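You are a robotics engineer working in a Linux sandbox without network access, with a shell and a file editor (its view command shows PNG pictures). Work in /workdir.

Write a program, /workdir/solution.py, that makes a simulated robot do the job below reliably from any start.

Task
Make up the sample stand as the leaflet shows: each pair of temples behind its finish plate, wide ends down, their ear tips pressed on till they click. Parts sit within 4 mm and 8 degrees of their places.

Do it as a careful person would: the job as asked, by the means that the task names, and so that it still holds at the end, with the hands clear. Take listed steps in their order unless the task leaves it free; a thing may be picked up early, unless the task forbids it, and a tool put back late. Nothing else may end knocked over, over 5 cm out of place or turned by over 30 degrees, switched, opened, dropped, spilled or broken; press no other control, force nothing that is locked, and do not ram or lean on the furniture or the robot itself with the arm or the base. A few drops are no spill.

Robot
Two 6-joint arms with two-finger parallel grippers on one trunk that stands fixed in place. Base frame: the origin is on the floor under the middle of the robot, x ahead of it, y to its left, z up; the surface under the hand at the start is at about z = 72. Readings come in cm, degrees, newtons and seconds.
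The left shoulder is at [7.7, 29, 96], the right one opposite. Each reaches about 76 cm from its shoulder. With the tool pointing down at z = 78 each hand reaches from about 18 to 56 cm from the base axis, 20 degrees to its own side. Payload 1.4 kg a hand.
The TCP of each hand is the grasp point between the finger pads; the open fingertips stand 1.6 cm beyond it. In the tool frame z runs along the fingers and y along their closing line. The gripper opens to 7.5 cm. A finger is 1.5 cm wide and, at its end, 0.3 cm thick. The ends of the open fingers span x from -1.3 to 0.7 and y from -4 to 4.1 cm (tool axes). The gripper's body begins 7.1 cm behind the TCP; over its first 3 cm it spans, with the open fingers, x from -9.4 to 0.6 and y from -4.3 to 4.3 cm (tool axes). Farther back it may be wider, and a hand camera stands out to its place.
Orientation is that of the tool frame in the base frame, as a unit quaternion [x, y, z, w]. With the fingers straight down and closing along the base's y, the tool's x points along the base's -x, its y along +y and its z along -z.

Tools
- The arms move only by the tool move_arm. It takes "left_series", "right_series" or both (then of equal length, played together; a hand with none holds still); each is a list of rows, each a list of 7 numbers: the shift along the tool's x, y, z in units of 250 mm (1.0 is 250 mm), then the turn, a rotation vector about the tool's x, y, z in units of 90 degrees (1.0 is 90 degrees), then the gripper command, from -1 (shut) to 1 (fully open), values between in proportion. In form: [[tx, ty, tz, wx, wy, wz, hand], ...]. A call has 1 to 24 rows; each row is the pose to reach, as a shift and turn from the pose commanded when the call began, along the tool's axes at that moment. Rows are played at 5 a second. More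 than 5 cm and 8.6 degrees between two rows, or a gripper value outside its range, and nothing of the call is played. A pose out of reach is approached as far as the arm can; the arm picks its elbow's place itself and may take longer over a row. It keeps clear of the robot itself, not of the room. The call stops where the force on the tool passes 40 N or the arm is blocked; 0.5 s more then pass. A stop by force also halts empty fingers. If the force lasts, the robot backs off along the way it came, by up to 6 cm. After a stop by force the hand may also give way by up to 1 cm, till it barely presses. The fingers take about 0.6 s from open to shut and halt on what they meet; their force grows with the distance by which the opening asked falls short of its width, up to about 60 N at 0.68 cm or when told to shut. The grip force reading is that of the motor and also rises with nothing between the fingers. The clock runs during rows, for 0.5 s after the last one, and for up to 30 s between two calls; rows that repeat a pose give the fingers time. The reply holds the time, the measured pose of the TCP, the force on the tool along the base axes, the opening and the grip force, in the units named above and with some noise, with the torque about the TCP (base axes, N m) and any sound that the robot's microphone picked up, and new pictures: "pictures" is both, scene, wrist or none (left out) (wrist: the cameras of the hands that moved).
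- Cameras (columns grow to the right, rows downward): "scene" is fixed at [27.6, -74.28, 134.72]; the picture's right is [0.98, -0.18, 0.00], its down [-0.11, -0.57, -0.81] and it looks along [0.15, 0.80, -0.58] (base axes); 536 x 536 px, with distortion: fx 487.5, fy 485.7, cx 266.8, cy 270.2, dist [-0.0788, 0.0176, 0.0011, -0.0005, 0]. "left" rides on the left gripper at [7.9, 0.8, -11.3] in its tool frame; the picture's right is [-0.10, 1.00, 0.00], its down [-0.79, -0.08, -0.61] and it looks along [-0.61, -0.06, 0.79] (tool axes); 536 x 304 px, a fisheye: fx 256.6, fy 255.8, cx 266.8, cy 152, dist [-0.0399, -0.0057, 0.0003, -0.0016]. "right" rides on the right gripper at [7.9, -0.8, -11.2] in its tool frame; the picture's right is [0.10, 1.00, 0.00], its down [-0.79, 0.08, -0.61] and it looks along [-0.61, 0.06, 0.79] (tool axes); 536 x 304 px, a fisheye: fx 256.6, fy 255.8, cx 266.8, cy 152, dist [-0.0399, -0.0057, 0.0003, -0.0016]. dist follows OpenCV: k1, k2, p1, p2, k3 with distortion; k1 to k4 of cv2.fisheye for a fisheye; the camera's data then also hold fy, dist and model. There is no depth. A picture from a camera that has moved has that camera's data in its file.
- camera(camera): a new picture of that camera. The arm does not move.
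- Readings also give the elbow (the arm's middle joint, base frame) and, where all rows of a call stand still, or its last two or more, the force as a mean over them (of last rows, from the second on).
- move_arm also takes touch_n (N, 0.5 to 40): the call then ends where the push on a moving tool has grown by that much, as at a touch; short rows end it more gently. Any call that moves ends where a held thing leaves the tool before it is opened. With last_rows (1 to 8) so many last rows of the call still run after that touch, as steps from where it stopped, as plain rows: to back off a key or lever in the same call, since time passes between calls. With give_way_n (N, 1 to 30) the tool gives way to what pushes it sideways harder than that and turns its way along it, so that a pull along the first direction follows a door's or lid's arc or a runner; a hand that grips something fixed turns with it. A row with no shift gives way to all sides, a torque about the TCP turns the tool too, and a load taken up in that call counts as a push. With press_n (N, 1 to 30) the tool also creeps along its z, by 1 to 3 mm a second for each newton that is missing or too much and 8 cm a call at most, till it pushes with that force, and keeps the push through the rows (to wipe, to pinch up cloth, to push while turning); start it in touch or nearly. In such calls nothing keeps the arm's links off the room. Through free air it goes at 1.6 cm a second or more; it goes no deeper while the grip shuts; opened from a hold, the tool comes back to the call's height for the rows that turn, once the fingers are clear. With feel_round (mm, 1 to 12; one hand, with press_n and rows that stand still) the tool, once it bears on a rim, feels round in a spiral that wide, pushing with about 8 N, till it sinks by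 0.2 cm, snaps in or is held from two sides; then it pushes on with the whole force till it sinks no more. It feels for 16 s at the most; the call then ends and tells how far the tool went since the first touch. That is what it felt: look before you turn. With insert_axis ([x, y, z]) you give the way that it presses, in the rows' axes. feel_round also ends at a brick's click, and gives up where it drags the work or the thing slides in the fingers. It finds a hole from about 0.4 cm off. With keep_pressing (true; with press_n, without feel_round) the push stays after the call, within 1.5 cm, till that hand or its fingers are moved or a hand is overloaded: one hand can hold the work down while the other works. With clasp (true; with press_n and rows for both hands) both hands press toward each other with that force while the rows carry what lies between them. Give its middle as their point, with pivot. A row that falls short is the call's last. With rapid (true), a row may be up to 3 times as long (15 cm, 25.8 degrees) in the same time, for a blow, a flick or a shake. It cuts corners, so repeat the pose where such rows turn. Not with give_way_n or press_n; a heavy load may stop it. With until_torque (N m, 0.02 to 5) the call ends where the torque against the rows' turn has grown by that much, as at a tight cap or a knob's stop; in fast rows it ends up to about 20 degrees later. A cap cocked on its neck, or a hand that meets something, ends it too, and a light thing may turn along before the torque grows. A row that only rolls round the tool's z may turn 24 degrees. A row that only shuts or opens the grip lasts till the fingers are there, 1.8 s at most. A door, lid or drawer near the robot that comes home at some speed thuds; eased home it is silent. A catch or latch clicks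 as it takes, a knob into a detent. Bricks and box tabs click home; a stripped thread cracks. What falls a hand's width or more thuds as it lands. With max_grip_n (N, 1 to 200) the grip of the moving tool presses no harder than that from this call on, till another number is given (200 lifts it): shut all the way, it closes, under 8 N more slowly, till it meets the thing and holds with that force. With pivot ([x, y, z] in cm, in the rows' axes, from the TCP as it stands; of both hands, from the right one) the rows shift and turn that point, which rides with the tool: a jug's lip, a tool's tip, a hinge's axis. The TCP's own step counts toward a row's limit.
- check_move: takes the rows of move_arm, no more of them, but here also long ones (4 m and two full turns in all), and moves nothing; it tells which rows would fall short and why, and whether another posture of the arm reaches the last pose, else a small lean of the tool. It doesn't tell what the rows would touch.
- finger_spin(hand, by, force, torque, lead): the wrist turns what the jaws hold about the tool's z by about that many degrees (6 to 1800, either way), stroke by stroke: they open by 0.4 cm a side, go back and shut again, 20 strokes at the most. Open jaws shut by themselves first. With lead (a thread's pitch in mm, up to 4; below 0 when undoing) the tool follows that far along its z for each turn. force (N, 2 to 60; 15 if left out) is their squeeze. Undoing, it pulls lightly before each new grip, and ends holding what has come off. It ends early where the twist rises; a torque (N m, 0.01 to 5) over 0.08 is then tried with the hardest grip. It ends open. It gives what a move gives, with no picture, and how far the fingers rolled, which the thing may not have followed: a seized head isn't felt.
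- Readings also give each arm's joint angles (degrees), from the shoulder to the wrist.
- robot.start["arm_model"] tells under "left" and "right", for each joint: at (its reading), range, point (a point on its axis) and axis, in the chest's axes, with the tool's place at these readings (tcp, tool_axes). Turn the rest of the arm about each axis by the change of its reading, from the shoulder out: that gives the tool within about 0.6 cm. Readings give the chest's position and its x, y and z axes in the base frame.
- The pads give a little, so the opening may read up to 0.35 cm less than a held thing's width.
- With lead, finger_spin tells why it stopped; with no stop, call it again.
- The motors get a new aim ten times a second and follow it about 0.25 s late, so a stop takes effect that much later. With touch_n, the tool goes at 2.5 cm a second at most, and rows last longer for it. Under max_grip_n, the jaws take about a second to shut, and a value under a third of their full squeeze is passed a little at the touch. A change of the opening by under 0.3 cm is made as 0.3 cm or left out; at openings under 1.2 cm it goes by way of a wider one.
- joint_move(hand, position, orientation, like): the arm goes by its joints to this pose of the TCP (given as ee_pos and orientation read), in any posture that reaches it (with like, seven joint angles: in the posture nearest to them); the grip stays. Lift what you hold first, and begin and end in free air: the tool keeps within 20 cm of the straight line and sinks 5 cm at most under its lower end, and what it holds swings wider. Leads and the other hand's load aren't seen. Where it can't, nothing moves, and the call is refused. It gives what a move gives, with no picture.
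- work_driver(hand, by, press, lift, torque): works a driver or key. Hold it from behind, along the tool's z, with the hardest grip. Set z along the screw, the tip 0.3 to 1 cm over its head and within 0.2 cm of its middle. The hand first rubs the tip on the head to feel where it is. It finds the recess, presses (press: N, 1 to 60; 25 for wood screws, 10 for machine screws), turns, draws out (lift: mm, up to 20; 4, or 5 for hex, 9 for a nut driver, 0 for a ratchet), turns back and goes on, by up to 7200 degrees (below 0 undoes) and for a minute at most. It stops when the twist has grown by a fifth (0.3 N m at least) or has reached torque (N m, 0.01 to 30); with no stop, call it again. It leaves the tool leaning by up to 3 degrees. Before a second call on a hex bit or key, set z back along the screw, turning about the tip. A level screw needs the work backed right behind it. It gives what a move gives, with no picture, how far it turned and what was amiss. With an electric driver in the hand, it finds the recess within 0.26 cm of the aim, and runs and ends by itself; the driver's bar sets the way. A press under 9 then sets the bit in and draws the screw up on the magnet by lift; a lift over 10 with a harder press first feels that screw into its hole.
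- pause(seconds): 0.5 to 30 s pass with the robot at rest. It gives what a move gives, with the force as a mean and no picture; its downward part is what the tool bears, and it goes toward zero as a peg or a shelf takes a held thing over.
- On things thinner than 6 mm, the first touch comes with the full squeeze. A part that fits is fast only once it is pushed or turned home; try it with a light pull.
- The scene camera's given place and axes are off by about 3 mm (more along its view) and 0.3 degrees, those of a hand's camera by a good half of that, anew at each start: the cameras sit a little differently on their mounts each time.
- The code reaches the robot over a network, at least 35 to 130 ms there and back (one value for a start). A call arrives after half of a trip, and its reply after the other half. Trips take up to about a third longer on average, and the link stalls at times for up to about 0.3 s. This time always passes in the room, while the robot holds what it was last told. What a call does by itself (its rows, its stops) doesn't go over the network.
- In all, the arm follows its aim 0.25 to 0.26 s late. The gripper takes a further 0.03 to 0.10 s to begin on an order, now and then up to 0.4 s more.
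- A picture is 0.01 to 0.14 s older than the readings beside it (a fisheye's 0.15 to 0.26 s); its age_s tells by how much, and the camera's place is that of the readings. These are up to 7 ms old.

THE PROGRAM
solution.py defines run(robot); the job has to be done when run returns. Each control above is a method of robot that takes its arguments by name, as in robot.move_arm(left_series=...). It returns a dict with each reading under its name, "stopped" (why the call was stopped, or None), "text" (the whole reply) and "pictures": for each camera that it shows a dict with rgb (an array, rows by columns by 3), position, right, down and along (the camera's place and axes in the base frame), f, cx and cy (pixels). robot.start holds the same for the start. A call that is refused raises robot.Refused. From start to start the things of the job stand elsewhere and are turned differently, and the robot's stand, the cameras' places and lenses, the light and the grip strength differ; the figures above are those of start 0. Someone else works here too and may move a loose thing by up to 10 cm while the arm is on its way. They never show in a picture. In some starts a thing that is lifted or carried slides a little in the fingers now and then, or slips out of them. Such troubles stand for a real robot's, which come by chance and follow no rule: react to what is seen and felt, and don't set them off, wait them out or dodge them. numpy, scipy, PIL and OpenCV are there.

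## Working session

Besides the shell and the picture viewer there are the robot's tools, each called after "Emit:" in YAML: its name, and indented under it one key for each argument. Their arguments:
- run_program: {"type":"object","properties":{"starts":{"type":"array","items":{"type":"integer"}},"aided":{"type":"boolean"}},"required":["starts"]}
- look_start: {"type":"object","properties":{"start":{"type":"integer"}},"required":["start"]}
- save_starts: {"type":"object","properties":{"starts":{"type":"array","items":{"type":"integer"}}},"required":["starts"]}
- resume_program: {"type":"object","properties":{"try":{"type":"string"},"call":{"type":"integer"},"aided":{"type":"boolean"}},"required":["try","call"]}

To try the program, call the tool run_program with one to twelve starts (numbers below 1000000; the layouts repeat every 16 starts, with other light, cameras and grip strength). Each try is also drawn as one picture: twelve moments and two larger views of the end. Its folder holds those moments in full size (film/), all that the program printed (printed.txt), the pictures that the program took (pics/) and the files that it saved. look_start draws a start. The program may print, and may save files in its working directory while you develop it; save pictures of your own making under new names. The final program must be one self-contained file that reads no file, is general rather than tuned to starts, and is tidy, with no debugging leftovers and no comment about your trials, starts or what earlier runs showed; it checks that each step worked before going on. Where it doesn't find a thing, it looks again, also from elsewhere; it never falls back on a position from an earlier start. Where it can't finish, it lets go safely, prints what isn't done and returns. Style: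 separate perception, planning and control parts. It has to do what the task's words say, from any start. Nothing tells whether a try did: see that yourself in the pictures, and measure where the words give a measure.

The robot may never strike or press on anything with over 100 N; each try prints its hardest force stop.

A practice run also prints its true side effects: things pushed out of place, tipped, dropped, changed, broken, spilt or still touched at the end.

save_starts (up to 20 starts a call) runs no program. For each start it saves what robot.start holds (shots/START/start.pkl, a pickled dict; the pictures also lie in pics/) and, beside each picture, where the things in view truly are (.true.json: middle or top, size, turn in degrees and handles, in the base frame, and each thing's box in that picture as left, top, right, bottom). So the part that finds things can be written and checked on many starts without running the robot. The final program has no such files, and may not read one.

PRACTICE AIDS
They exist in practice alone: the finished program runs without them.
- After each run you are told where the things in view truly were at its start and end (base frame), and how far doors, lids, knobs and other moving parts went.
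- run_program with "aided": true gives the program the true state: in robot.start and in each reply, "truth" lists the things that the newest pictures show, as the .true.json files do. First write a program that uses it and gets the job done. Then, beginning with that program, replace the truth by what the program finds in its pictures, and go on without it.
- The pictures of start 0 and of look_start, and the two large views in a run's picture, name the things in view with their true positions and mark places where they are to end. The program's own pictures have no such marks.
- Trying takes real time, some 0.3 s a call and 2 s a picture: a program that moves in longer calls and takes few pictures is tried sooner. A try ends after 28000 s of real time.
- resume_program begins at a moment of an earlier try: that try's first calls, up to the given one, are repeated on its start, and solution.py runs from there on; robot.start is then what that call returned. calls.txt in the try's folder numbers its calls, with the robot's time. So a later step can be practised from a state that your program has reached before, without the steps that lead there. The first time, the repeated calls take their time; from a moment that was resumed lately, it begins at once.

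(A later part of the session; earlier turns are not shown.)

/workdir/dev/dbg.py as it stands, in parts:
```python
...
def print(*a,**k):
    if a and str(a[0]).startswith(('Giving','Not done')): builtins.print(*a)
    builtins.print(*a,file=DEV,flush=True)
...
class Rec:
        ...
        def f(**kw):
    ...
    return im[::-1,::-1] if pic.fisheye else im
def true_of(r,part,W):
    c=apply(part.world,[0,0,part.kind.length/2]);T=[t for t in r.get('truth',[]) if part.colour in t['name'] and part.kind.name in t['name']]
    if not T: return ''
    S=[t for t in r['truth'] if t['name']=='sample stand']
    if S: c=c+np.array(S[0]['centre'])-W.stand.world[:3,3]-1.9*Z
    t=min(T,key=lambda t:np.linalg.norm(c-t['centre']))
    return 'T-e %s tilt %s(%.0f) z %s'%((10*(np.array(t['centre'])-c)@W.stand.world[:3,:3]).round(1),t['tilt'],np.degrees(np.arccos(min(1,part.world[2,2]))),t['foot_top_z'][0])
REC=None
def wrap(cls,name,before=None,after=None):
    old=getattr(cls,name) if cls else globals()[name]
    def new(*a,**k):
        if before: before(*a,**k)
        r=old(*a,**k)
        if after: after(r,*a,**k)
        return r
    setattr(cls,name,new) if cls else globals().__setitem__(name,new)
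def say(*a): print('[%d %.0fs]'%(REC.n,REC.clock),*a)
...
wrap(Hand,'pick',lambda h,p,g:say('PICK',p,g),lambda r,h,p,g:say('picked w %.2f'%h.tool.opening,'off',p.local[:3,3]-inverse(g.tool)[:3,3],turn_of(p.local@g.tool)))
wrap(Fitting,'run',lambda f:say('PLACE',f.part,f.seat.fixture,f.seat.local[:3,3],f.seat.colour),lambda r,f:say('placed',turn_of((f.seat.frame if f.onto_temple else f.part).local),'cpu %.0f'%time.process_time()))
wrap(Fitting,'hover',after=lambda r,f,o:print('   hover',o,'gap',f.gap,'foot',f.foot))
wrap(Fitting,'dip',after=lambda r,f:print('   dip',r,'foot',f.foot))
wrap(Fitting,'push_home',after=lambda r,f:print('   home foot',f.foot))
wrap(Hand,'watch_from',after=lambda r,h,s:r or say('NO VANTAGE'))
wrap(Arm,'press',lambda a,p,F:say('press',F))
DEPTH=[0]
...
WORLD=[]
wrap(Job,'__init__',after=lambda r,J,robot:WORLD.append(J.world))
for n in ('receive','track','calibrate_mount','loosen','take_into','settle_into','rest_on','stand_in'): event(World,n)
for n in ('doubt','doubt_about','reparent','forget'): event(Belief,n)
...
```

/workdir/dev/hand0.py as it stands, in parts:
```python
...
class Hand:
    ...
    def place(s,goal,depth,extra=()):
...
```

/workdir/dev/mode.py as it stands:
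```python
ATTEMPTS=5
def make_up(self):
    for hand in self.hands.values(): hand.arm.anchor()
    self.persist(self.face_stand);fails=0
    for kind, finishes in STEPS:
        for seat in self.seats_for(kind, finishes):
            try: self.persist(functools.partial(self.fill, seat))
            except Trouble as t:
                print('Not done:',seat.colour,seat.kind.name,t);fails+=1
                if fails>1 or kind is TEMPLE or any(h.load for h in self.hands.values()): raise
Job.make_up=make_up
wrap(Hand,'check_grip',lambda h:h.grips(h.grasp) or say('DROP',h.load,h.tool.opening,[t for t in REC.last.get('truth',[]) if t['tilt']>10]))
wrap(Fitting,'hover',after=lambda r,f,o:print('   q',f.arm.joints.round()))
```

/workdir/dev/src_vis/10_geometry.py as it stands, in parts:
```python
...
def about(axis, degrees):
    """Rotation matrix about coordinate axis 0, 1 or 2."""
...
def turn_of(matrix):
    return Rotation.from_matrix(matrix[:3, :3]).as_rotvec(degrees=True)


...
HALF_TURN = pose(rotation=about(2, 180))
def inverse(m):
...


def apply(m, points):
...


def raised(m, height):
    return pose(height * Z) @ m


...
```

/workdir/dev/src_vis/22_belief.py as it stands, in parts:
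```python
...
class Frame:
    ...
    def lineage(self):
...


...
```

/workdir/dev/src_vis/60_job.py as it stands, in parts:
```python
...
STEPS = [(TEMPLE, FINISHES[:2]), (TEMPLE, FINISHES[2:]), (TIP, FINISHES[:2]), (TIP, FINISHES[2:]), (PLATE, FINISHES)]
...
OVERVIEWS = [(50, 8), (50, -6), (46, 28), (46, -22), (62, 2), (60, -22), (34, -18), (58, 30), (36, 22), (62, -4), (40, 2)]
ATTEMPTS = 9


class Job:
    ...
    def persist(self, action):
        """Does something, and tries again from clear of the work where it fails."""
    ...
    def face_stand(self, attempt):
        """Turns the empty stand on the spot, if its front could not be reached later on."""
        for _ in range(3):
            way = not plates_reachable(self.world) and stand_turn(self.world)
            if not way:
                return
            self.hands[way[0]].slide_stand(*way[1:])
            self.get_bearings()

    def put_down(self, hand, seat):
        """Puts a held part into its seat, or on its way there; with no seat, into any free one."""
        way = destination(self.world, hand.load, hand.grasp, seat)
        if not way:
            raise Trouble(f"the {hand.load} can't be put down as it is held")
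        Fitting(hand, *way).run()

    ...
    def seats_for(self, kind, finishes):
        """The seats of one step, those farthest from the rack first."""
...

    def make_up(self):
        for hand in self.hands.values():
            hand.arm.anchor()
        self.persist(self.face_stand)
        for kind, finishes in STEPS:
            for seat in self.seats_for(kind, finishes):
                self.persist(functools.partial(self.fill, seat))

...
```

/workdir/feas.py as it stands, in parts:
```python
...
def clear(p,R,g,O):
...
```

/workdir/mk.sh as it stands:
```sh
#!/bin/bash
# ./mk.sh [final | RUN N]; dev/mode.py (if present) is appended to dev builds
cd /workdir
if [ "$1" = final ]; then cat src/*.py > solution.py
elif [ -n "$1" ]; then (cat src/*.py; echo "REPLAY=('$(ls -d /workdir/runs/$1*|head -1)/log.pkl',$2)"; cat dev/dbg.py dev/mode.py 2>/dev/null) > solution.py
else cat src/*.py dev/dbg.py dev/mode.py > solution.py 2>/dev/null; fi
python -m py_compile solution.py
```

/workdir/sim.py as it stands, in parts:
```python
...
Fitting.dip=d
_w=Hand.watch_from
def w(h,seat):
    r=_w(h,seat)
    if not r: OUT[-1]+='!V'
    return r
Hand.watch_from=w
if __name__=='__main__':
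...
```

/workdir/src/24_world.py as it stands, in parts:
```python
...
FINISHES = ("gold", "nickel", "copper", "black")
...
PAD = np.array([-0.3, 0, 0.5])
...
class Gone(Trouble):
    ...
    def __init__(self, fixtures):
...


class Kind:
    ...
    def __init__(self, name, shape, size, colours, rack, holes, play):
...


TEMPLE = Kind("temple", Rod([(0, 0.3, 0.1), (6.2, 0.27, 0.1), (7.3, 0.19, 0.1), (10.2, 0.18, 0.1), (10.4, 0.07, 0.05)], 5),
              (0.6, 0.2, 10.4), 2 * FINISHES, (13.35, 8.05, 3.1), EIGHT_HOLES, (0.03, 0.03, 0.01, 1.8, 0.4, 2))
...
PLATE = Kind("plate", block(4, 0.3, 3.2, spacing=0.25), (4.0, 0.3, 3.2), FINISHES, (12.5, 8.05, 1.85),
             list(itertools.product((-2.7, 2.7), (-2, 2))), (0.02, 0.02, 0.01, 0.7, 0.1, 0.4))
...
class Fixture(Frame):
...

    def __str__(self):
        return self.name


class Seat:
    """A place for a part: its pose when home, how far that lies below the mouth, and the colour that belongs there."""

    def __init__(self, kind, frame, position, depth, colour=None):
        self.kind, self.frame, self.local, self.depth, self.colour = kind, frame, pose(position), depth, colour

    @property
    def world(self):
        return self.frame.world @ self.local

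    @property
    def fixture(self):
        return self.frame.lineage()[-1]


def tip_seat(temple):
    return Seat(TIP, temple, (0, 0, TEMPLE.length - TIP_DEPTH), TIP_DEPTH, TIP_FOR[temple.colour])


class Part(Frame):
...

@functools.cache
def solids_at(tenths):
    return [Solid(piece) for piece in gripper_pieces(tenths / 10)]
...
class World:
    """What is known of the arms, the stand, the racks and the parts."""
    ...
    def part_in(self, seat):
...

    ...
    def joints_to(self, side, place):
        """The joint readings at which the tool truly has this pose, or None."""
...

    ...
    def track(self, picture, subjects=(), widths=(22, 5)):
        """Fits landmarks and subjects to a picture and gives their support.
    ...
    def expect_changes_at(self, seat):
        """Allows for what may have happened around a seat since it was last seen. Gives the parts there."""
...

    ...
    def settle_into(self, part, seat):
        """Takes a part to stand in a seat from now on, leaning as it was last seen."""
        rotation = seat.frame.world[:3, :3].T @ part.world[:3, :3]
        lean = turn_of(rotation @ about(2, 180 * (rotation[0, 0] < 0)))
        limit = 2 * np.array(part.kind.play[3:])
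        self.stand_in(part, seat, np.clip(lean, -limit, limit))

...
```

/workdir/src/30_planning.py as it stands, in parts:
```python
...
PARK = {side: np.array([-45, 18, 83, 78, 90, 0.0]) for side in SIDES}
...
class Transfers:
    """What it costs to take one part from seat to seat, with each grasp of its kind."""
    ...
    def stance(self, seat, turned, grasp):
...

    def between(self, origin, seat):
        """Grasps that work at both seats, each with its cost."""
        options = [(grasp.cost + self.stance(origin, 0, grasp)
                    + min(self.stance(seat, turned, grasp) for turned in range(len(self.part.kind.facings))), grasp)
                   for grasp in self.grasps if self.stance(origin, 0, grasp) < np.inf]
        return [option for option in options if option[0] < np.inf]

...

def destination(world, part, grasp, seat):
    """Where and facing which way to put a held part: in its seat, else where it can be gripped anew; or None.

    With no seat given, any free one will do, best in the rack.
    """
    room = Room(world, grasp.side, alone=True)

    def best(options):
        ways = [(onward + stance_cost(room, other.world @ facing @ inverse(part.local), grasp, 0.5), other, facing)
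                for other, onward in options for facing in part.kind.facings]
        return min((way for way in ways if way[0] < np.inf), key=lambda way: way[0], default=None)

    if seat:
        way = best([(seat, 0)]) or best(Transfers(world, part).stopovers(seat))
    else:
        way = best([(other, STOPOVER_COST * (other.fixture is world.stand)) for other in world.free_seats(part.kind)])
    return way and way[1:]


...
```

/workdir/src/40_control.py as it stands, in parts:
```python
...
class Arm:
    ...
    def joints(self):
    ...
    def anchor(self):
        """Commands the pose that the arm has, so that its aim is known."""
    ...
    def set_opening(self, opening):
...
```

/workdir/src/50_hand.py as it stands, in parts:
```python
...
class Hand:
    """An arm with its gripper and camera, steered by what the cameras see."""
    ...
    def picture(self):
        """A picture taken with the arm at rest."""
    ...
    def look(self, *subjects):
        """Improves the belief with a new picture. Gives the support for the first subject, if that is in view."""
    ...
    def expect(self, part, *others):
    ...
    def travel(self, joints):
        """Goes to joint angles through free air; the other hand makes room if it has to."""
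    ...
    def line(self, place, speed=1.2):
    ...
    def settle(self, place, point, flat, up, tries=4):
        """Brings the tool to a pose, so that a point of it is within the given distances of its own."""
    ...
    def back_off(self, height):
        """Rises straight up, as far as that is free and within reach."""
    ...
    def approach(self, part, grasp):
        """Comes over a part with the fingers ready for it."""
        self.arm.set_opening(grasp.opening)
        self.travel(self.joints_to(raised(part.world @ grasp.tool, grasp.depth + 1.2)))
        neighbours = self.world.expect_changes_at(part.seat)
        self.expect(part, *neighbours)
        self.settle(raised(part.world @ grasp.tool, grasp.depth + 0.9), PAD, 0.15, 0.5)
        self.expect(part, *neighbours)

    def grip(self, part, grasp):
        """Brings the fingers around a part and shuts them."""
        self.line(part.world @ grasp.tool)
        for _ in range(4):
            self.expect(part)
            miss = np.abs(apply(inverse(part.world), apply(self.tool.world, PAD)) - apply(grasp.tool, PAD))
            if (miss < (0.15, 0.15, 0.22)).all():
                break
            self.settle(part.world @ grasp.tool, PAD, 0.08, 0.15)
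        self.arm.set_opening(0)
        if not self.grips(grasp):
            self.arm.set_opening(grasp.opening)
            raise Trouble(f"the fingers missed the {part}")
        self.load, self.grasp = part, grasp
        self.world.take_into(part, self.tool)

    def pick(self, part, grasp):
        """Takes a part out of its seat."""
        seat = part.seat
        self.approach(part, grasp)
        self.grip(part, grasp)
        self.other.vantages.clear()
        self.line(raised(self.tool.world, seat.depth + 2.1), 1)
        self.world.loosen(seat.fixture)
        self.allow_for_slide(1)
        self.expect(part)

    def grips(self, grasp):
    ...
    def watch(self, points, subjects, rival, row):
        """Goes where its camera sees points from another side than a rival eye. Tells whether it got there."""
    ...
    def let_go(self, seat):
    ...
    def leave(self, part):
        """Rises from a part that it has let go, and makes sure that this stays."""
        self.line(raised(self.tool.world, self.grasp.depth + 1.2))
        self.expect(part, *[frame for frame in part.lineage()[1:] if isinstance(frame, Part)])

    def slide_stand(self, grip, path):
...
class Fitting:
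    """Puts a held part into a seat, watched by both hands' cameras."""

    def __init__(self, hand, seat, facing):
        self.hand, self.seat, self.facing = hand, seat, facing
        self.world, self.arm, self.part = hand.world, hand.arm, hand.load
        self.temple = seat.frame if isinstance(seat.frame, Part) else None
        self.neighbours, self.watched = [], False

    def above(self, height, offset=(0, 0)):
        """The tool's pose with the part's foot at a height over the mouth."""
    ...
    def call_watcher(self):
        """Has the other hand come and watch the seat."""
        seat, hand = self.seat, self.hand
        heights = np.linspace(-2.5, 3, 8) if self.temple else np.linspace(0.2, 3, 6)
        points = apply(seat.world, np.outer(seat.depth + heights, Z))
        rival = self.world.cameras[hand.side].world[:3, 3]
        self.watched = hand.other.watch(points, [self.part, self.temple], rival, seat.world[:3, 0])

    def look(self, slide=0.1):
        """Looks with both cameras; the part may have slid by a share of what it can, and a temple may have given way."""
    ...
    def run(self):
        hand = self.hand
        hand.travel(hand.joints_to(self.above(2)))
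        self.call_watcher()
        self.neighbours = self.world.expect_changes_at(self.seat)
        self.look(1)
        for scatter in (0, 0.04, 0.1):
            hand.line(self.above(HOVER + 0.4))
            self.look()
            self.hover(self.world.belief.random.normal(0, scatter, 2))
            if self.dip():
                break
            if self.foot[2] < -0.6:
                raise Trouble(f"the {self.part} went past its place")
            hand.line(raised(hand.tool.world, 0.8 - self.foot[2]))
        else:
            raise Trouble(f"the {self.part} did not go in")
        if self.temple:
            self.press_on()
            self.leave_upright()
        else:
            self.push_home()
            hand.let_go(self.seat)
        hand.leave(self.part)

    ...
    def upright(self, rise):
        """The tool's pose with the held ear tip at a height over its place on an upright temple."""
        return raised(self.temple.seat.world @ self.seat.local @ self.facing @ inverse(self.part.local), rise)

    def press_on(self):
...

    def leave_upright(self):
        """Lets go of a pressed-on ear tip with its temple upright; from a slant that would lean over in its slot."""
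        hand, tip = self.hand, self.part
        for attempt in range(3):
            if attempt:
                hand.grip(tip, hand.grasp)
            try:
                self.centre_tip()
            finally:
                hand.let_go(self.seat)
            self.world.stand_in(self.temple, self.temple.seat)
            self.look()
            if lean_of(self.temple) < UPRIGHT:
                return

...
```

```bash
cd /workdir && python - <<'E'
import re
def sub(path,a,b,n=1):
    s=open(path).read();assert s.count(a)>=1,(path,a);open(path,'w').write(s.replace(a,b) if n==0 else s.replace(a,b,n))
H='src/50_hand.py'
sub(H,'''    def grip(self, part, grasp):
        """Brings the fingers around a part and shuts them."""
        self.line(part.world @ grasp.tool)
        for _ in range(4):
            self.expect(part)
            miss = np.abs(apply(inverse(part.world), apply(self.tool.world, PAD)) - apply(grasp.tool, PAD))
            if (miss < (0.15, 0.15, 0.22)).all():
                break
            self.settle(part.world @ grasp.tool, PAD, 0.08, 0.15)
''','''    def grip(self, part, grasp):
        """Brings the fingers around a part, from the side where they are, and shuts them."""
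        hold = facing_of(part, self.tool.world @ inverse(grasp.tool)) @ grasp.tool
        self.line(part.world @ hold)
        for _ in range(4):
            self.expect(*part.stack)
            miss = np.abs(apply(inverse(part.world), apply(self.tool.world, PAD)) - apply(hold, PAD))
            if (miss < (0.15, 0.15, 0.22)).all():
                break
            self.settle(part.world @ hold, PAD, 0.08, 0.15)
''')
sub(H,'''        self.expect(part, *[frame for frame in part.lineage()[1:] if isinstance(frame, Part)])
''','''        self.expect(*part.stack)
''')
sub(H,'''        hand = self.hand
        hand.travel(hand.joints_to(self.above(2)))
        self.call_watcher()
        self.neighbours = self.world.expect_changes_at(self.seat)
        self.look(1)
''','''        hand = self.hand
        hand.travel(hand.joints_to(self.above(2)))
        self.call_watcher()
        self.look(1)
''')
sub(H,'''        self.watched = hand.other.watch(points, [self.part, self.temple], rival, seat.world[:3, 0])
''','''        self.watched = hand.other.watch(points, [self.part, self.temple], rival, seat.world[:3, 0])
        self.neighbours = self.world.expect_changes_at(seat)
''')
sub(H,'''    def __init__(self, hand, seat, facing):
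        self.hand, self.seat, self.facing = hand, seat, facing
        self.world, self.arm, self.part = hand.world, hand.arm, hand.load
''','''    def __init__(self, hand, part, seat, facing=np.eye(4)):
        self.hand, self.part, self.seat, self.facing = hand, part, seat, facing
        self.world, self.arm = hand.world, hand.arm
''')
sub(H,'''        return raised(self.temple.seat.world @ self.seat.local @ self.facing @ inverse(self.part.local), rise)
''','''        place = self.temple.seat.world @ self.seat.local
        return raised(place @ facing_of(self.part, place) @ inverse(self.part.local), rise)
''')
sub(H,'''            if attempt:
                hand.grip(tip, hand.grasp)
''','''            if not hand.load:
                hand.grip(tip, hand.grasp)
''')
sub(H,'''        for attempt in range(3):
            if not hand.load:''','''        for _ in range(3):
            if not hand.load:''')
sub(H,'''        self.arm.set_opening(grasp.opening)
        self.travel(self.joints_to(raised(part.world @ grasp.tool, grasp.depth + 1.2)))
''','''        self.grasp = grasp
        self.arm.set_opening(grasp.opening)
        self.travel(self.joints_to(raised(part.world @ grasp.tool, grasp.depth + 1.2)))
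''')
sub(H,'''    def grip(self, part, grasp):
        """Brings the fingers around a part, from the side where they are, and shuts them."""
''','''    def grip(self, part):
        """Brings the fingers around a part, from the side where they are, and shuts them."""
        grasp = self.grasp
''')
sub(H,"        self.load, self.grasp = part, grasp\n","        self.load = part\n")
sub(H,"        self.grip(part, grasp)\n","        self.grip(part)\n")
sub(H,"hand.grip(tip, hand.grasp)","hand.grip(tip)")
sub(H,'''    def leave_upright(self):''','''    def straighten(self, grasp):
        """Sets a leaning temple upright by its ear tip."""
        self.hand.approach(self.part, grasp)
        self.call_watcher()
        self.look()
        self.leave_upright()
        self.hand.leave(self.part)

    def leave_upright(self):''')
W='src/24_world.py'
sub(W,'def tip_seat(temple):','@functools.cache\ndef tip_seat(temple):')
sub(W,'''    def __str__(self):
        return f"{self.colour} {self.kind.name}"
''','''    @property
    def stack(self):
        """The part, and the one that it sits on."""
        return [link for link in self.lineage() if isinstance(link, Part)]

    def __str__(self):
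        return f"{self.colour} {self.kind.name}"


def facing_of(part, place):
    """The half turn or none that brings a part's pose nearest to another one."""
    return HALF_TURN if part.world[:3, 0] @ place[:3, 0] < 0 else np.eye(4)
''')
sub(W,'''        rotation = seat.frame.world[:3, :3].T @ part.world[:3, :3]
        lean = turn_of(rotation @ about(2, 180 * (rotation[0, 0] < 0)))
''','''        lean = turn_of(inverse(seat.world) @ part.world @ facing_of(part, seat.world))
''')
P='src/30_planning.py'
sub(P,'''def destination(world''','''def grasps_in_place(world, part):
    """Ways to take hold of a part where it stands, each with its cost."""
    return Transfers(world, part).between(part.seat, part.seat)


def destination(world''')
sub(P,'''        options = [(grasp.cost + self.stance(origin, 0, grasp)
                    + min(self.stance(seat, turned, grasp) for turned in range(len(self.part.kind.facings))), grasp)
''','''        options = [(grasp.cost + self.stance(origin, 0, grasp)
                    + min(self.stance(seat, turned, grasp) for turned in range(len(self.part.kind.facings))), grasp)
''')
J='src/60_job.py'
sub(J,"Fitting(hand, *way).run()","Fitting(hand, hand.load, *way).run()")
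s=open(J).read()
s=s[:s.index('    def make_up(self):')]+'''    def look_over(self, seat):
        """Looks at the parts around a seat of the stand with both hands' cameras. Gives the best support for each."""
        world, stand = self.world, self.world.stand.world
        points = apply(seat.world, np.outer(np.linspace(2, 13, 8), Z))
        rival, parts, support = points[0] + 20 * stand[:3, 1], world.expect_changes_at(seat), {}
        for hand in self.hands.values():
            hand.vantages.clear()
            if hand.watch(points, [part for part in parts if part.stack[-1].seat is seat], rival, stand[:3, 0]):
                for part, found in world.track(hand.picture(), parts).items():
                    support[part] = max(support.get(part, 0), found.mean)
        return support

    def review(self, seat, attempt):
        """Looks at a finished temple, and sets it upright where it has come to lean."""
        temple = self.world.part_in(seat)
        tip = self.world.part_in(tip_seat(temple))
        for _ in range(3):
            self.look_over(seat)
            options = lean_of(temple) > LEANING and grasps_in_place(self.world, tip)
            if not options:
                return
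            _, grasp = min(options, key=lambda option: option[0] + 0.5 * attempt * self.random.random())
            Fitting(self.hands[grasp.side], tip, tip.seat).straighten(grasp)

    def make_up(self):
        for hand in self.hands.values():
            hand.arm.anchor()
        self.persist(self.face_stand)
        for kind, finishes in STEPS:
            for seat in self.seats_for(kind, finishes):
                self.persist(functools.partial(self.fill, seat))
        for seat in self.seats_for(TEMPLE, FINISHES):
            self.persist(functools.partial(self.review, seat))

    def not_done(self):
        """The seats that are still empty."""
        world = self.world
        seats = [seat for seat in world.seats if seat.colour]
        seats += [tip_seat(part) for part in world.parts if part.kind is TEMPLE]
        return [seat for seat in seats if not world.part_in(seat)]

    def withdraw(self):
        """Puts away what a hand still holds, and gets both hands clear of the work."""
        with contextlib.suppress(Trouble):
            self.persist(lambda attempt: self.laden and self.put_down(self.laden, None))
        for hand in self.hands.values():
            hand.back_off(4)
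            hand.travel(PARK[hand.side])


def run(robot):
    job = Job(robot)
    try:
        job.make_up()
    except Trouble as trouble:
        print("Giving up:", trouble)
        print("Not done:", ", ".join(f"{seat.colour} {seat.kind.name}" for seat in job.not_done()))
    job.withdraw()
'''
s=s.replace("ATTEMPTS = 9\n","ATTEMPTS = 9\nLEANING = 1.5\n")
open(J,'w').write(s)

D='dev/dbg.py'
sub(D,"def true_of(r,part,W):\n","def true_of(r,part,W):\n    if not isinstance(part,Part): return ''\n")
sub(D,"if f.onto_temple else","if f.temple else")
sub(D,"'gap',f.gap,","")
sub(D,"wrap(Hand,'watch_from',after=lambda r,h,s:r or say('NO VANTAGE'))","wrap(Hand,'watch',after=lambda r,h,*s:r or say('NO VANTAGE',h.side))")
sub(D,"wrap(Arm,'press',lambda a,p,F:say('press',F))","""wrap(Arm,'press',lambda a,p,F:say('press',np.abs(np.array(F)).max(0)))
def truth_tip(W,temple):
    T=REC.last.get('truth',[]);S=[t for t in T if t['name']=='sample stand']
    if not S: return ''
    R=about(2,S[0]['yaw']);out=[]
    for t in T:
        p=(np.array(t['centre'])-S[0]['centre'])@R-temple.seat.local[:3,3]*(1,1,0)
        if abs(p[0])<1.2 and abs(p[1])<2: out.append('%s %s/%s'%(t['name'].split()[-1],(10*p[:2]).round(1),t['tilt']))
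    return ' '.join(out)
wrap(Fitting,'centre_tip',after=lambda r,f:say('centred',10*apply(inverse(f.temple.seat.world)@f.part.world,2.8*Z)[:2],'lean',turn_of(f.temple.local),truth_tip(f.world,f.temple)))
_lo=lean_of
def lean_of(p):
    say('LEAN',p,turn_of(p.local),truth_tip(WORLD[0],p));return _lo(p)
wrap(Fitting,'straighten',lambda f,g:say('STRAIGHTEN',f.part,g))""")
sub(D,"'rest_on','stand_in'): event","'rest_on','stand_in','expect_changes_at'): event")
open('dev/mode.py','w').write('''ATTEMPTS=6
wrap(Hand,'check_grip',lambda h:h.grips(h.grasp) or say('DROP',h.load,h.tool.opening,[t for t in REC.last.get('truth',[]) if t['tilt']>10]))
wrap(Fitting,'hover',after=lambda r,f,o:print('   q',f.arm.joints.round()))
''')
S='sim.py'
sub(S,"_w=Hand.watch_from\ndef w(h,seat):\n    r=_w(h,seat)","_w=Hand.watch\ndef w(h,*a):\n    r=_w(h,*a)")
sub(S,"Hand.watch_from=w","Hand.watch=w;Hand.picture=lambda s:None;World.track=lambda s,*a,**k:{}\nFitting.leave_upright=lambda f:f.hand.let_go(f.seat) if f.hand.load else None\nif os.environ.get('LEAN'): lean_of=lambda p,c=itertools.count():2*(next(c)%2==0)")
E
./mk.sh && (LEAN=1 timeout 500 python sim.py 0 2>&1 | tail -20); ls dev/r2; cat t37v.py | head -60
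```

```text
0 cpu 124 sim 895 goR90/52/1:2.9 niR90/40/1:2.4 coR90/40/1:2.4 blR90/40/1:2.4 niL90/40/4:1.7|74 niL90/32/2:1.8|68 goL90/28/2:1.4|70 goL90/28/2:1.5|76 blL90/60/5:3.6|52 blL90/52/2:6.6|52 coL90/52/5:1.8|71 coL90/44/5:1.9|70 brL0/44/2:3.8|56 brR90/56/2:4.4|46 blR90/56/2:2.8|63 blR90/48/2:2.8|59 grR90/48/2:2.4|70 grR90/40/2:2.3|63 reR90/36/2:1.8|64 reR90/36/2:1.8|69 goR90/52/1:2.9|63 niR90/40/1:2.4|71 coR90/40/1:1.7|89 blR90/40/1:1.7|101
"""dump per-track records of a run: t37.py RUN -> dev/rec_RUN.pkl"""
from off_vis import *
name=sys.argv[1];out=[]
for n,W,pic,subj,r,last,T0 in replay(name):
    if not subj or not isinstance(subj[0],Part) or not isinstance(r,dict): continue
    p=subj[0];held=p.seat is None;own=held and p.parent.side==pic.name
    rec=dict(n=n,cam=pic.name,kind=p.kind.name,colour=p.colour,held=held,own=own,sup=(r[p].mean,r[p].count) if p in r else None,e=err(last,p,W),R=W.stand.world[:3,:3],
             eye=apply(inverse(p.world),W.cameras[pic.name].world[:3,3]),grey=pic.grey,lean=turn_of(inverse(W.stand.world)@p.world),pos=apply(inverse(W.stand.world),p.world[:3,3]))
    cols=[]
    for s in subj[:3]:
        k=s.kind
        pts=np.array([(x,-.15*np.sign(rec['eye'][1]),z) for x in(-1.7,-.6,.6,1.7) for z in (.3,1,2.9)]) if k is PLATE else np.outer(np.linspace(.4,k.length-.8,12),Z)
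        pts=apply(s.world,pts);pts=pts[W.in_sight(pic,pts,.1,[s])]
        if len(pts): cols.append((s.kind.name,s.colour,W.colours_at(pic,pts),pic.rgb_at(W.pixels(pic,pts)[:,None])[:,0],np.linalg.norm(s.world[:3,3]-W.cameras[pic.name].world[:3,3]),r[s].mean if s in r else -1))
    rec['cols']=cols;rec['local']=p.local
    if held and p.kind is TIP and len(subj)>1:
        t=min(subj[1:],key=lambda t:np.linalg.norm((t.world-p.world)[:2,3]))
        rec.update(tsup=(r[t].mean,r[t].count) if t in r else None,te=err(last,t,W),tlean=turn_of(t.local),tx=t.local[0,3],teye=apply(inverse(t.seat.world),W.cameras[pic.name].world[:3,3]))
    out.append(rec)
pickle.dump(out,open('dev/rec_%s.pkl'%name,'wb'))ls: cannot access 'dev/r2': No such file or directory
```

```bash
cd /workdir && ls dev/rec_*; cp dev/mode.py dev/mode_full.py && cat >> dev/mode.py <<'E'
FIN=FINISHES
_sf=Job.seats_for
def seats_for(J,kind,fin): return _sf(J,kind,[f for f in fin if f in ONLY or kind is PLATE])
Job.seats_for=seats_for
ONLY=('nickel',)
E
./mk.sh
```

```text
dev/rec_027_start64.pkl
dev/rec_027_start65.pkl
dev/rec_027_start67.pkl
dev/rec_027_start68.pkl
dev/rec_027_start70.pkl
dev/rec_027_start72.pkl
dev/rec_027_start74.pkl
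dev/rec_027_start75.pkl
```

Emit:
run_program:
  starts: [64,70,73,79]
  aided: true

```text
start 64: the program ran to its end; ended at 1108 s after 849 calls; force stops 0; side effects: none; picture: runs/028_start64/film.png
truly, at the start (base frame, cm): sample stand middle [53.5, 2.6, 73.9], turned -85.0 degrees; gold finish plate middle [60.9, -21.5, 74.8], turned -84.0 degrees; gold temple middle [45.3, 30.0, 78.4], turned -67.0 degrees; gold temple middle [42.9, 25.5, 78.4], turned -67.0 degrees; nickel finish plate middle [56.9, -21.9, 74.8], turned -84.0 degrees; nickel temple middle [40.7, 31.5, 78.4], turned -67.0 degrees; nickel temple middle [47.8, 24.1, 78.4], turned -67.0 degrees; copper finish plate middle [61.4, -26.9, 74.8], turned -84.0 degrees; copper temple middle [44.1, 22.5, 78.4], turned -67.0 degrees; copper temple middle [44.1, 32.9, 78.4], turned -67.0 degrees; black finish plate middle [57.5, -27.3, 74.8], turned -84.0 degrees; black temple middle [46.6, 27.1, 78.4], turned -67.0 degrees; black temple middle [42.0, 28.6, 78.4], turned -67.0 degrees; brown ear tip middle [35.4, -23.6, 76.0], turned -56.0 degrees; brown ear tip middle [40.5, -24.0, 76.0], turned -56.0 degrees; blue ear tip middle [36.9, -18.7, 76.0], turned -56.0 degrees
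truly, at the end (base frame, cm): sample stand middle [53.5, 2.6, 73.9], turned -85.0 degrees; gold finish plate middle [50.0, 13.1, 75.6], turned -85.0 degrees; gold temple middle [45.3, 30.0, 78.4], turned -67.0 degrees; gold temple middle [42.9, 25.5, 78.4], turned -67.0 degrees; nickel finish plate middle [50.6, 6.0, 75.6], turned -85.0 degrees; nickel temple middle [55.8, 4.9, 79.2], turned -85.0 degrees; nickel temple middle [55.6, 8.0, 79.2], turned -85.0 degrees; copper finish plate middle [51.3, -1.2, 75.6], turned -84.0 degrees; copper temple middle [44.1, 22.5, 78.4], turned -67.0 degrees; copper temple middle [44.1, 32.9, 78.4], turned -67.0 degrees; black finish plate middle [51.9, -8.4, 75.6], turned -85.0 degrees; black temple middle [46.6, 27.1, 78.4], turned -67.0 degrees; black temple middle [42.0, 28.6, 78.4], turned -67.0 degrees; brown ear tip middle [35.4, -23.6, 76.0], turned -56.0 degrees; brown ear tip middle [40.5, -24.0, 76.0], turned -56.0 degrees; blue ear tip middle [55.5, 4.8, 84.4], turned -85.0 degrees

start 70: the program ran to its end; ended at 1152 s after 835 calls; force stops 0; side effects: none; picture: runs/028_start70/film.png
truly, at the start (base frame, cm): sample stand middle [41.4, 1.5, 73.9], turned 163.0 degrees; gold finish plate middle [53.1, -15.8, 74.8], turned -90.0 degrees; gold temple middle [51.1, 25.8, 78.4], turned -94.0 degrees; gold temple middle [46.9, 22.8, 78.4], turned -94.0 degrees; nickel finish plate middle [49.1, -15.8, 74.8], turned -90.0 degrees; nickel temple middle [47.7, 29.2, 78.4], turned -94.0 degrees; nickel temple middle [50.7, 19.4, 78.4], turned -94.0 degrees; copper finish plate middle [53.1, -21.2, 74.8], turned -90.0 degrees; copper temple middle [46.7, 19.6, 78.4], turned -94.0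 degrees; copper temple middle [51.3, 29.0, 78.4], turned -94.0 degrees; black finish plate middle [49.1, -21.2, 74.8], turned -90.0 degrees; black temple middle [50.9, 22.6, 78.4], turned -94.0 degrees; black temple middle [47.5, 26.0, 78.4], turned -94.0 degrees; brown ear tip middle [35.3, -16.1, 76.0], turned -78.0 degrees; brown ear tip middle [39.9, -18.4, 76.0], turned -78.0 degrees; blue ear tip middle [38.5, -12.2, 76.0], turned -78.0 degrees
truly, at the end (base frame, cm): sample stand middle [41.4, 1.5, 73.9], turned 163.0 degrees; gold finish plate middle [52.5, 0.9, 75.6], turned 162.0 degrees; gold temple middle [51.1, 25.8, 78.4], turned -94.0 degrees; gold temple middle [46.9, 22.8, 78.4], turned -94.0 degrees; nickel finish plate middle [45.7, 2.9, 75.6], turned 163.0 degrees; nickel temple middle [45.7, -2.3, 79.2], turned -17.0 degrees; nickel temple middle [42.7, -1.4, 79.2], turned 163.0 degrees; copper finish plate middle [38.7, 5.0, 75.6], turned 162.0 degrees; copper temple middle [46.7, 19.6, 78.4], turned -94.0 degrees; copper temple middle [51.3, 29.0, 78.4], turned -94.0 degrees; black finish plate middle [31.8, 7.1, 75.6], turned 162.0 degrees; black temple middle [50.9, 22.6, 78.4], turned -94.0 degrees; black temple middle [47.5, 26.0, 78.4], turned -94.0 degrees; brown ear tip middle [35.3, -16.1, 76.0], turned -78.0 degrees; brown ear tip middle [39.9, -18.4, 76.0], turned -78.0 degrees; blue ear tip middle [45.8, -2.0, 84.4], turned -17.0 degrees

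start 73: the program ran to its end; ended at 1576 s after 1111 calls; force stops 0; side effects: none; picture: runs/028_start73/film.png
truly, at the start (base frame, cm): sample stand middle [51.6, 12.2, 73.9], turned 52.0 degrees; gold finish plate middle [64.5, -9.6, 74.8], turned -77.0 degrees; gold temple middle [59.8, 37.8, 78.4], turned -104.0 degrees; gold temple middle [55.1, 35.6, 78.4], turned -104.0 degrees; nickel finish plate middle [60.6, -10.5, 74.8], turned -77.0 degrees; nickel temple middle [57.0, 41.7, 78.4], turned -104.0 degrees; nickel temple middle [58.2, 31.5, 78.4], turned -104.0 degrees; copper finish plate middle [65.7, -14.9, 74.8], turned -77.0 degrees; copper temple middle [54.4, 32.5, 78.4], turned -104.0 degrees; copper temple middle [60.5, 40.9, 78.4], turned -104.0 degrees; black finish plate middle [61.8, -15.8, 74.8], turned -77.0 degrees; black temple middle [59.0, 34.6, 78.4], turned -104.0 degrees; black temple middle [56.2, 38.6, 78.4], turned -104.0 degrees; brown ear tip middle [44.9, -10.5, 76.0], turned -103.0 degrees; brown ear tip middle [48.1, -14.5, 76.0], turned -103.0 degrees; blue ear tip middle [49.5, -8.3, 76.0], turned -103.0 degrees
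truly, at the end (base frame, cm): sample stand middle [51.8, 13.2, 73.9], turned -72.0 degrees; gold finish plate middle [46.0, 22.6, 75.6], turned -71.0 degrees; gold temple middle [59.8, 37.8, 78.4], turned -104.0 degrees; gold temple middle [55.1, 35.6, 78.4], turned -104.0 degrees; nickel finish plate middle [48.2, 15.8, 75.6], turned -72.0 degrees; nickel temple middle [53.9, 16.0, 79.2], turned -72.0 degrees; nickel temple middle [52.4, 18.9, 79.2], turned -72.0 degrees; copper finish plate middle [50.5, 8.9, 75.6], turned -72.0 degrees; copper temple middle [54.3, 32.5, 78.4], turned -104.0 degrees; copper temple middle [60.5, 40.9, 78.4], turned -104.0 degrees; black finish plate middle [52.7, 2.1, 75.6], turned -72.0 degrees; black temple middle [59.0, 34.6, 78.4], turned -104.0 degrees; black temple middle [56.2, 38.6, 78.4], turned -104.0 degrees; brown ear tip middle [44.9, -10.5, 76.0], turned -103.0 degrees; brown ear tip middle [48.1, -14.5, 76.0], turned -103.0 degrees; blue ear tip middle [52.2, 18.8, 84.4], turned -72.0 degrees

start 79: the program ran to its end; ended at 904 s after 633 calls; force stops 0; side effects: ts tip is still touched; picture: runs/028_start79/film.png
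truly, at the start (base frame, cm): sample stand middle [63.7, 2.1, 73.9], turned -93.0 degrees; gold finish plate middle [62.7, -20.1, 74.8], turned -102.0 degrees; gold temple middle [55.1, 29.2, 78.4], turned -83.0 degrees; gold temple middle [51.6, 25.5, 78.4], turned -83.0 degrees; nickel finish plate middle [58.8, -19.2, 74.8], turned -102.0 degrees; nickel temple middle [51.1, 31.9, 78.4], turned -83.0 degrees; nickel temple middle [55.9, 22.8, 78.4], turned -83.0 degrees; copper finish plate middle [61.6, -25.3, 74.8], turned -102.0 degrees; copper temple middle [52.0, 22.3, 78.4], turned -83.0 degrees; copper temple middle [54.8, 32.3, 78.4], turned -83.0 degrees; black finish plate middle [57.7, -24.5, 74.8], turned -102.0 degrees; black temple middle [55.5, 26.0, 78.4], turned -83.0 degrees; black temple middle [51.5, 28.7, 78.4], turned -83.0 degrees; brown ear tip middle [42.3, -18.8, 76.0], turned -95.0 degrees; brown ear tip middle [46.0, -22.4, 76.0], turned -95.0 degrees; blue ear tip middle [46.6, -16.0, 76.0], turned -95.0 degrees
truly, at the end (base frame, cm): sample stand middle [63.7, 2.1, 73.9], turned -93.0 degrees; gold finish plate middle [62.7, -20.1, 74.8], turned -102.0 degrees; gold temple middle [55.1, 29.2, 78.4], turned -83.0 degrees; gold temple middle [51.6, 25.5, 78.4], turned -83.0 degrees; nickel finish plate middle [58.8, -19.2, 74.8], turned -102.0 degrees; nickel temple middle [66.2, 3.9, 79.2], turned -93.0 degrees; nickel temple middle [66.8, 7.1, 79.2], turned -93.0 degrees; copper finish plate middle [61.6, -25.3, 74.8], turned -102.0 degrees; copper temple middle [51.9, 22.3, 78.4], turned -83.0 degrees; copper temple middle [54.8, 32.3, 78.4], turned -83.0 degrees; black finish plate middle [57.7, -24.5, 74.8], turned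 -102.0 degrees; black temple middle [55.5, 26.0, 78.4], turned -83.0 degrees; black temple middle [51.5, 28.7, 78.4], turned -83.0 degrees; brown ear tip middle [42.3, -18.8, 76.0], turned -95.0 degrees; brown ear tip middle [46.0, -22.4, 76.0], turned -95.0 degrees; blue ear tip middle [67.1, 7.1, 84.4], turned -93.0 degrees
Giving up: too many attempts failed
Not done: gold temple, gold temple, gold plate, nickel plate, copper temple, copper temple, copper plate, black temple, black temple, black plate, blue ear tip, green ear tip, red ear tip, brown ear tip, brown ear tip, red ear tip, green ear tip
```

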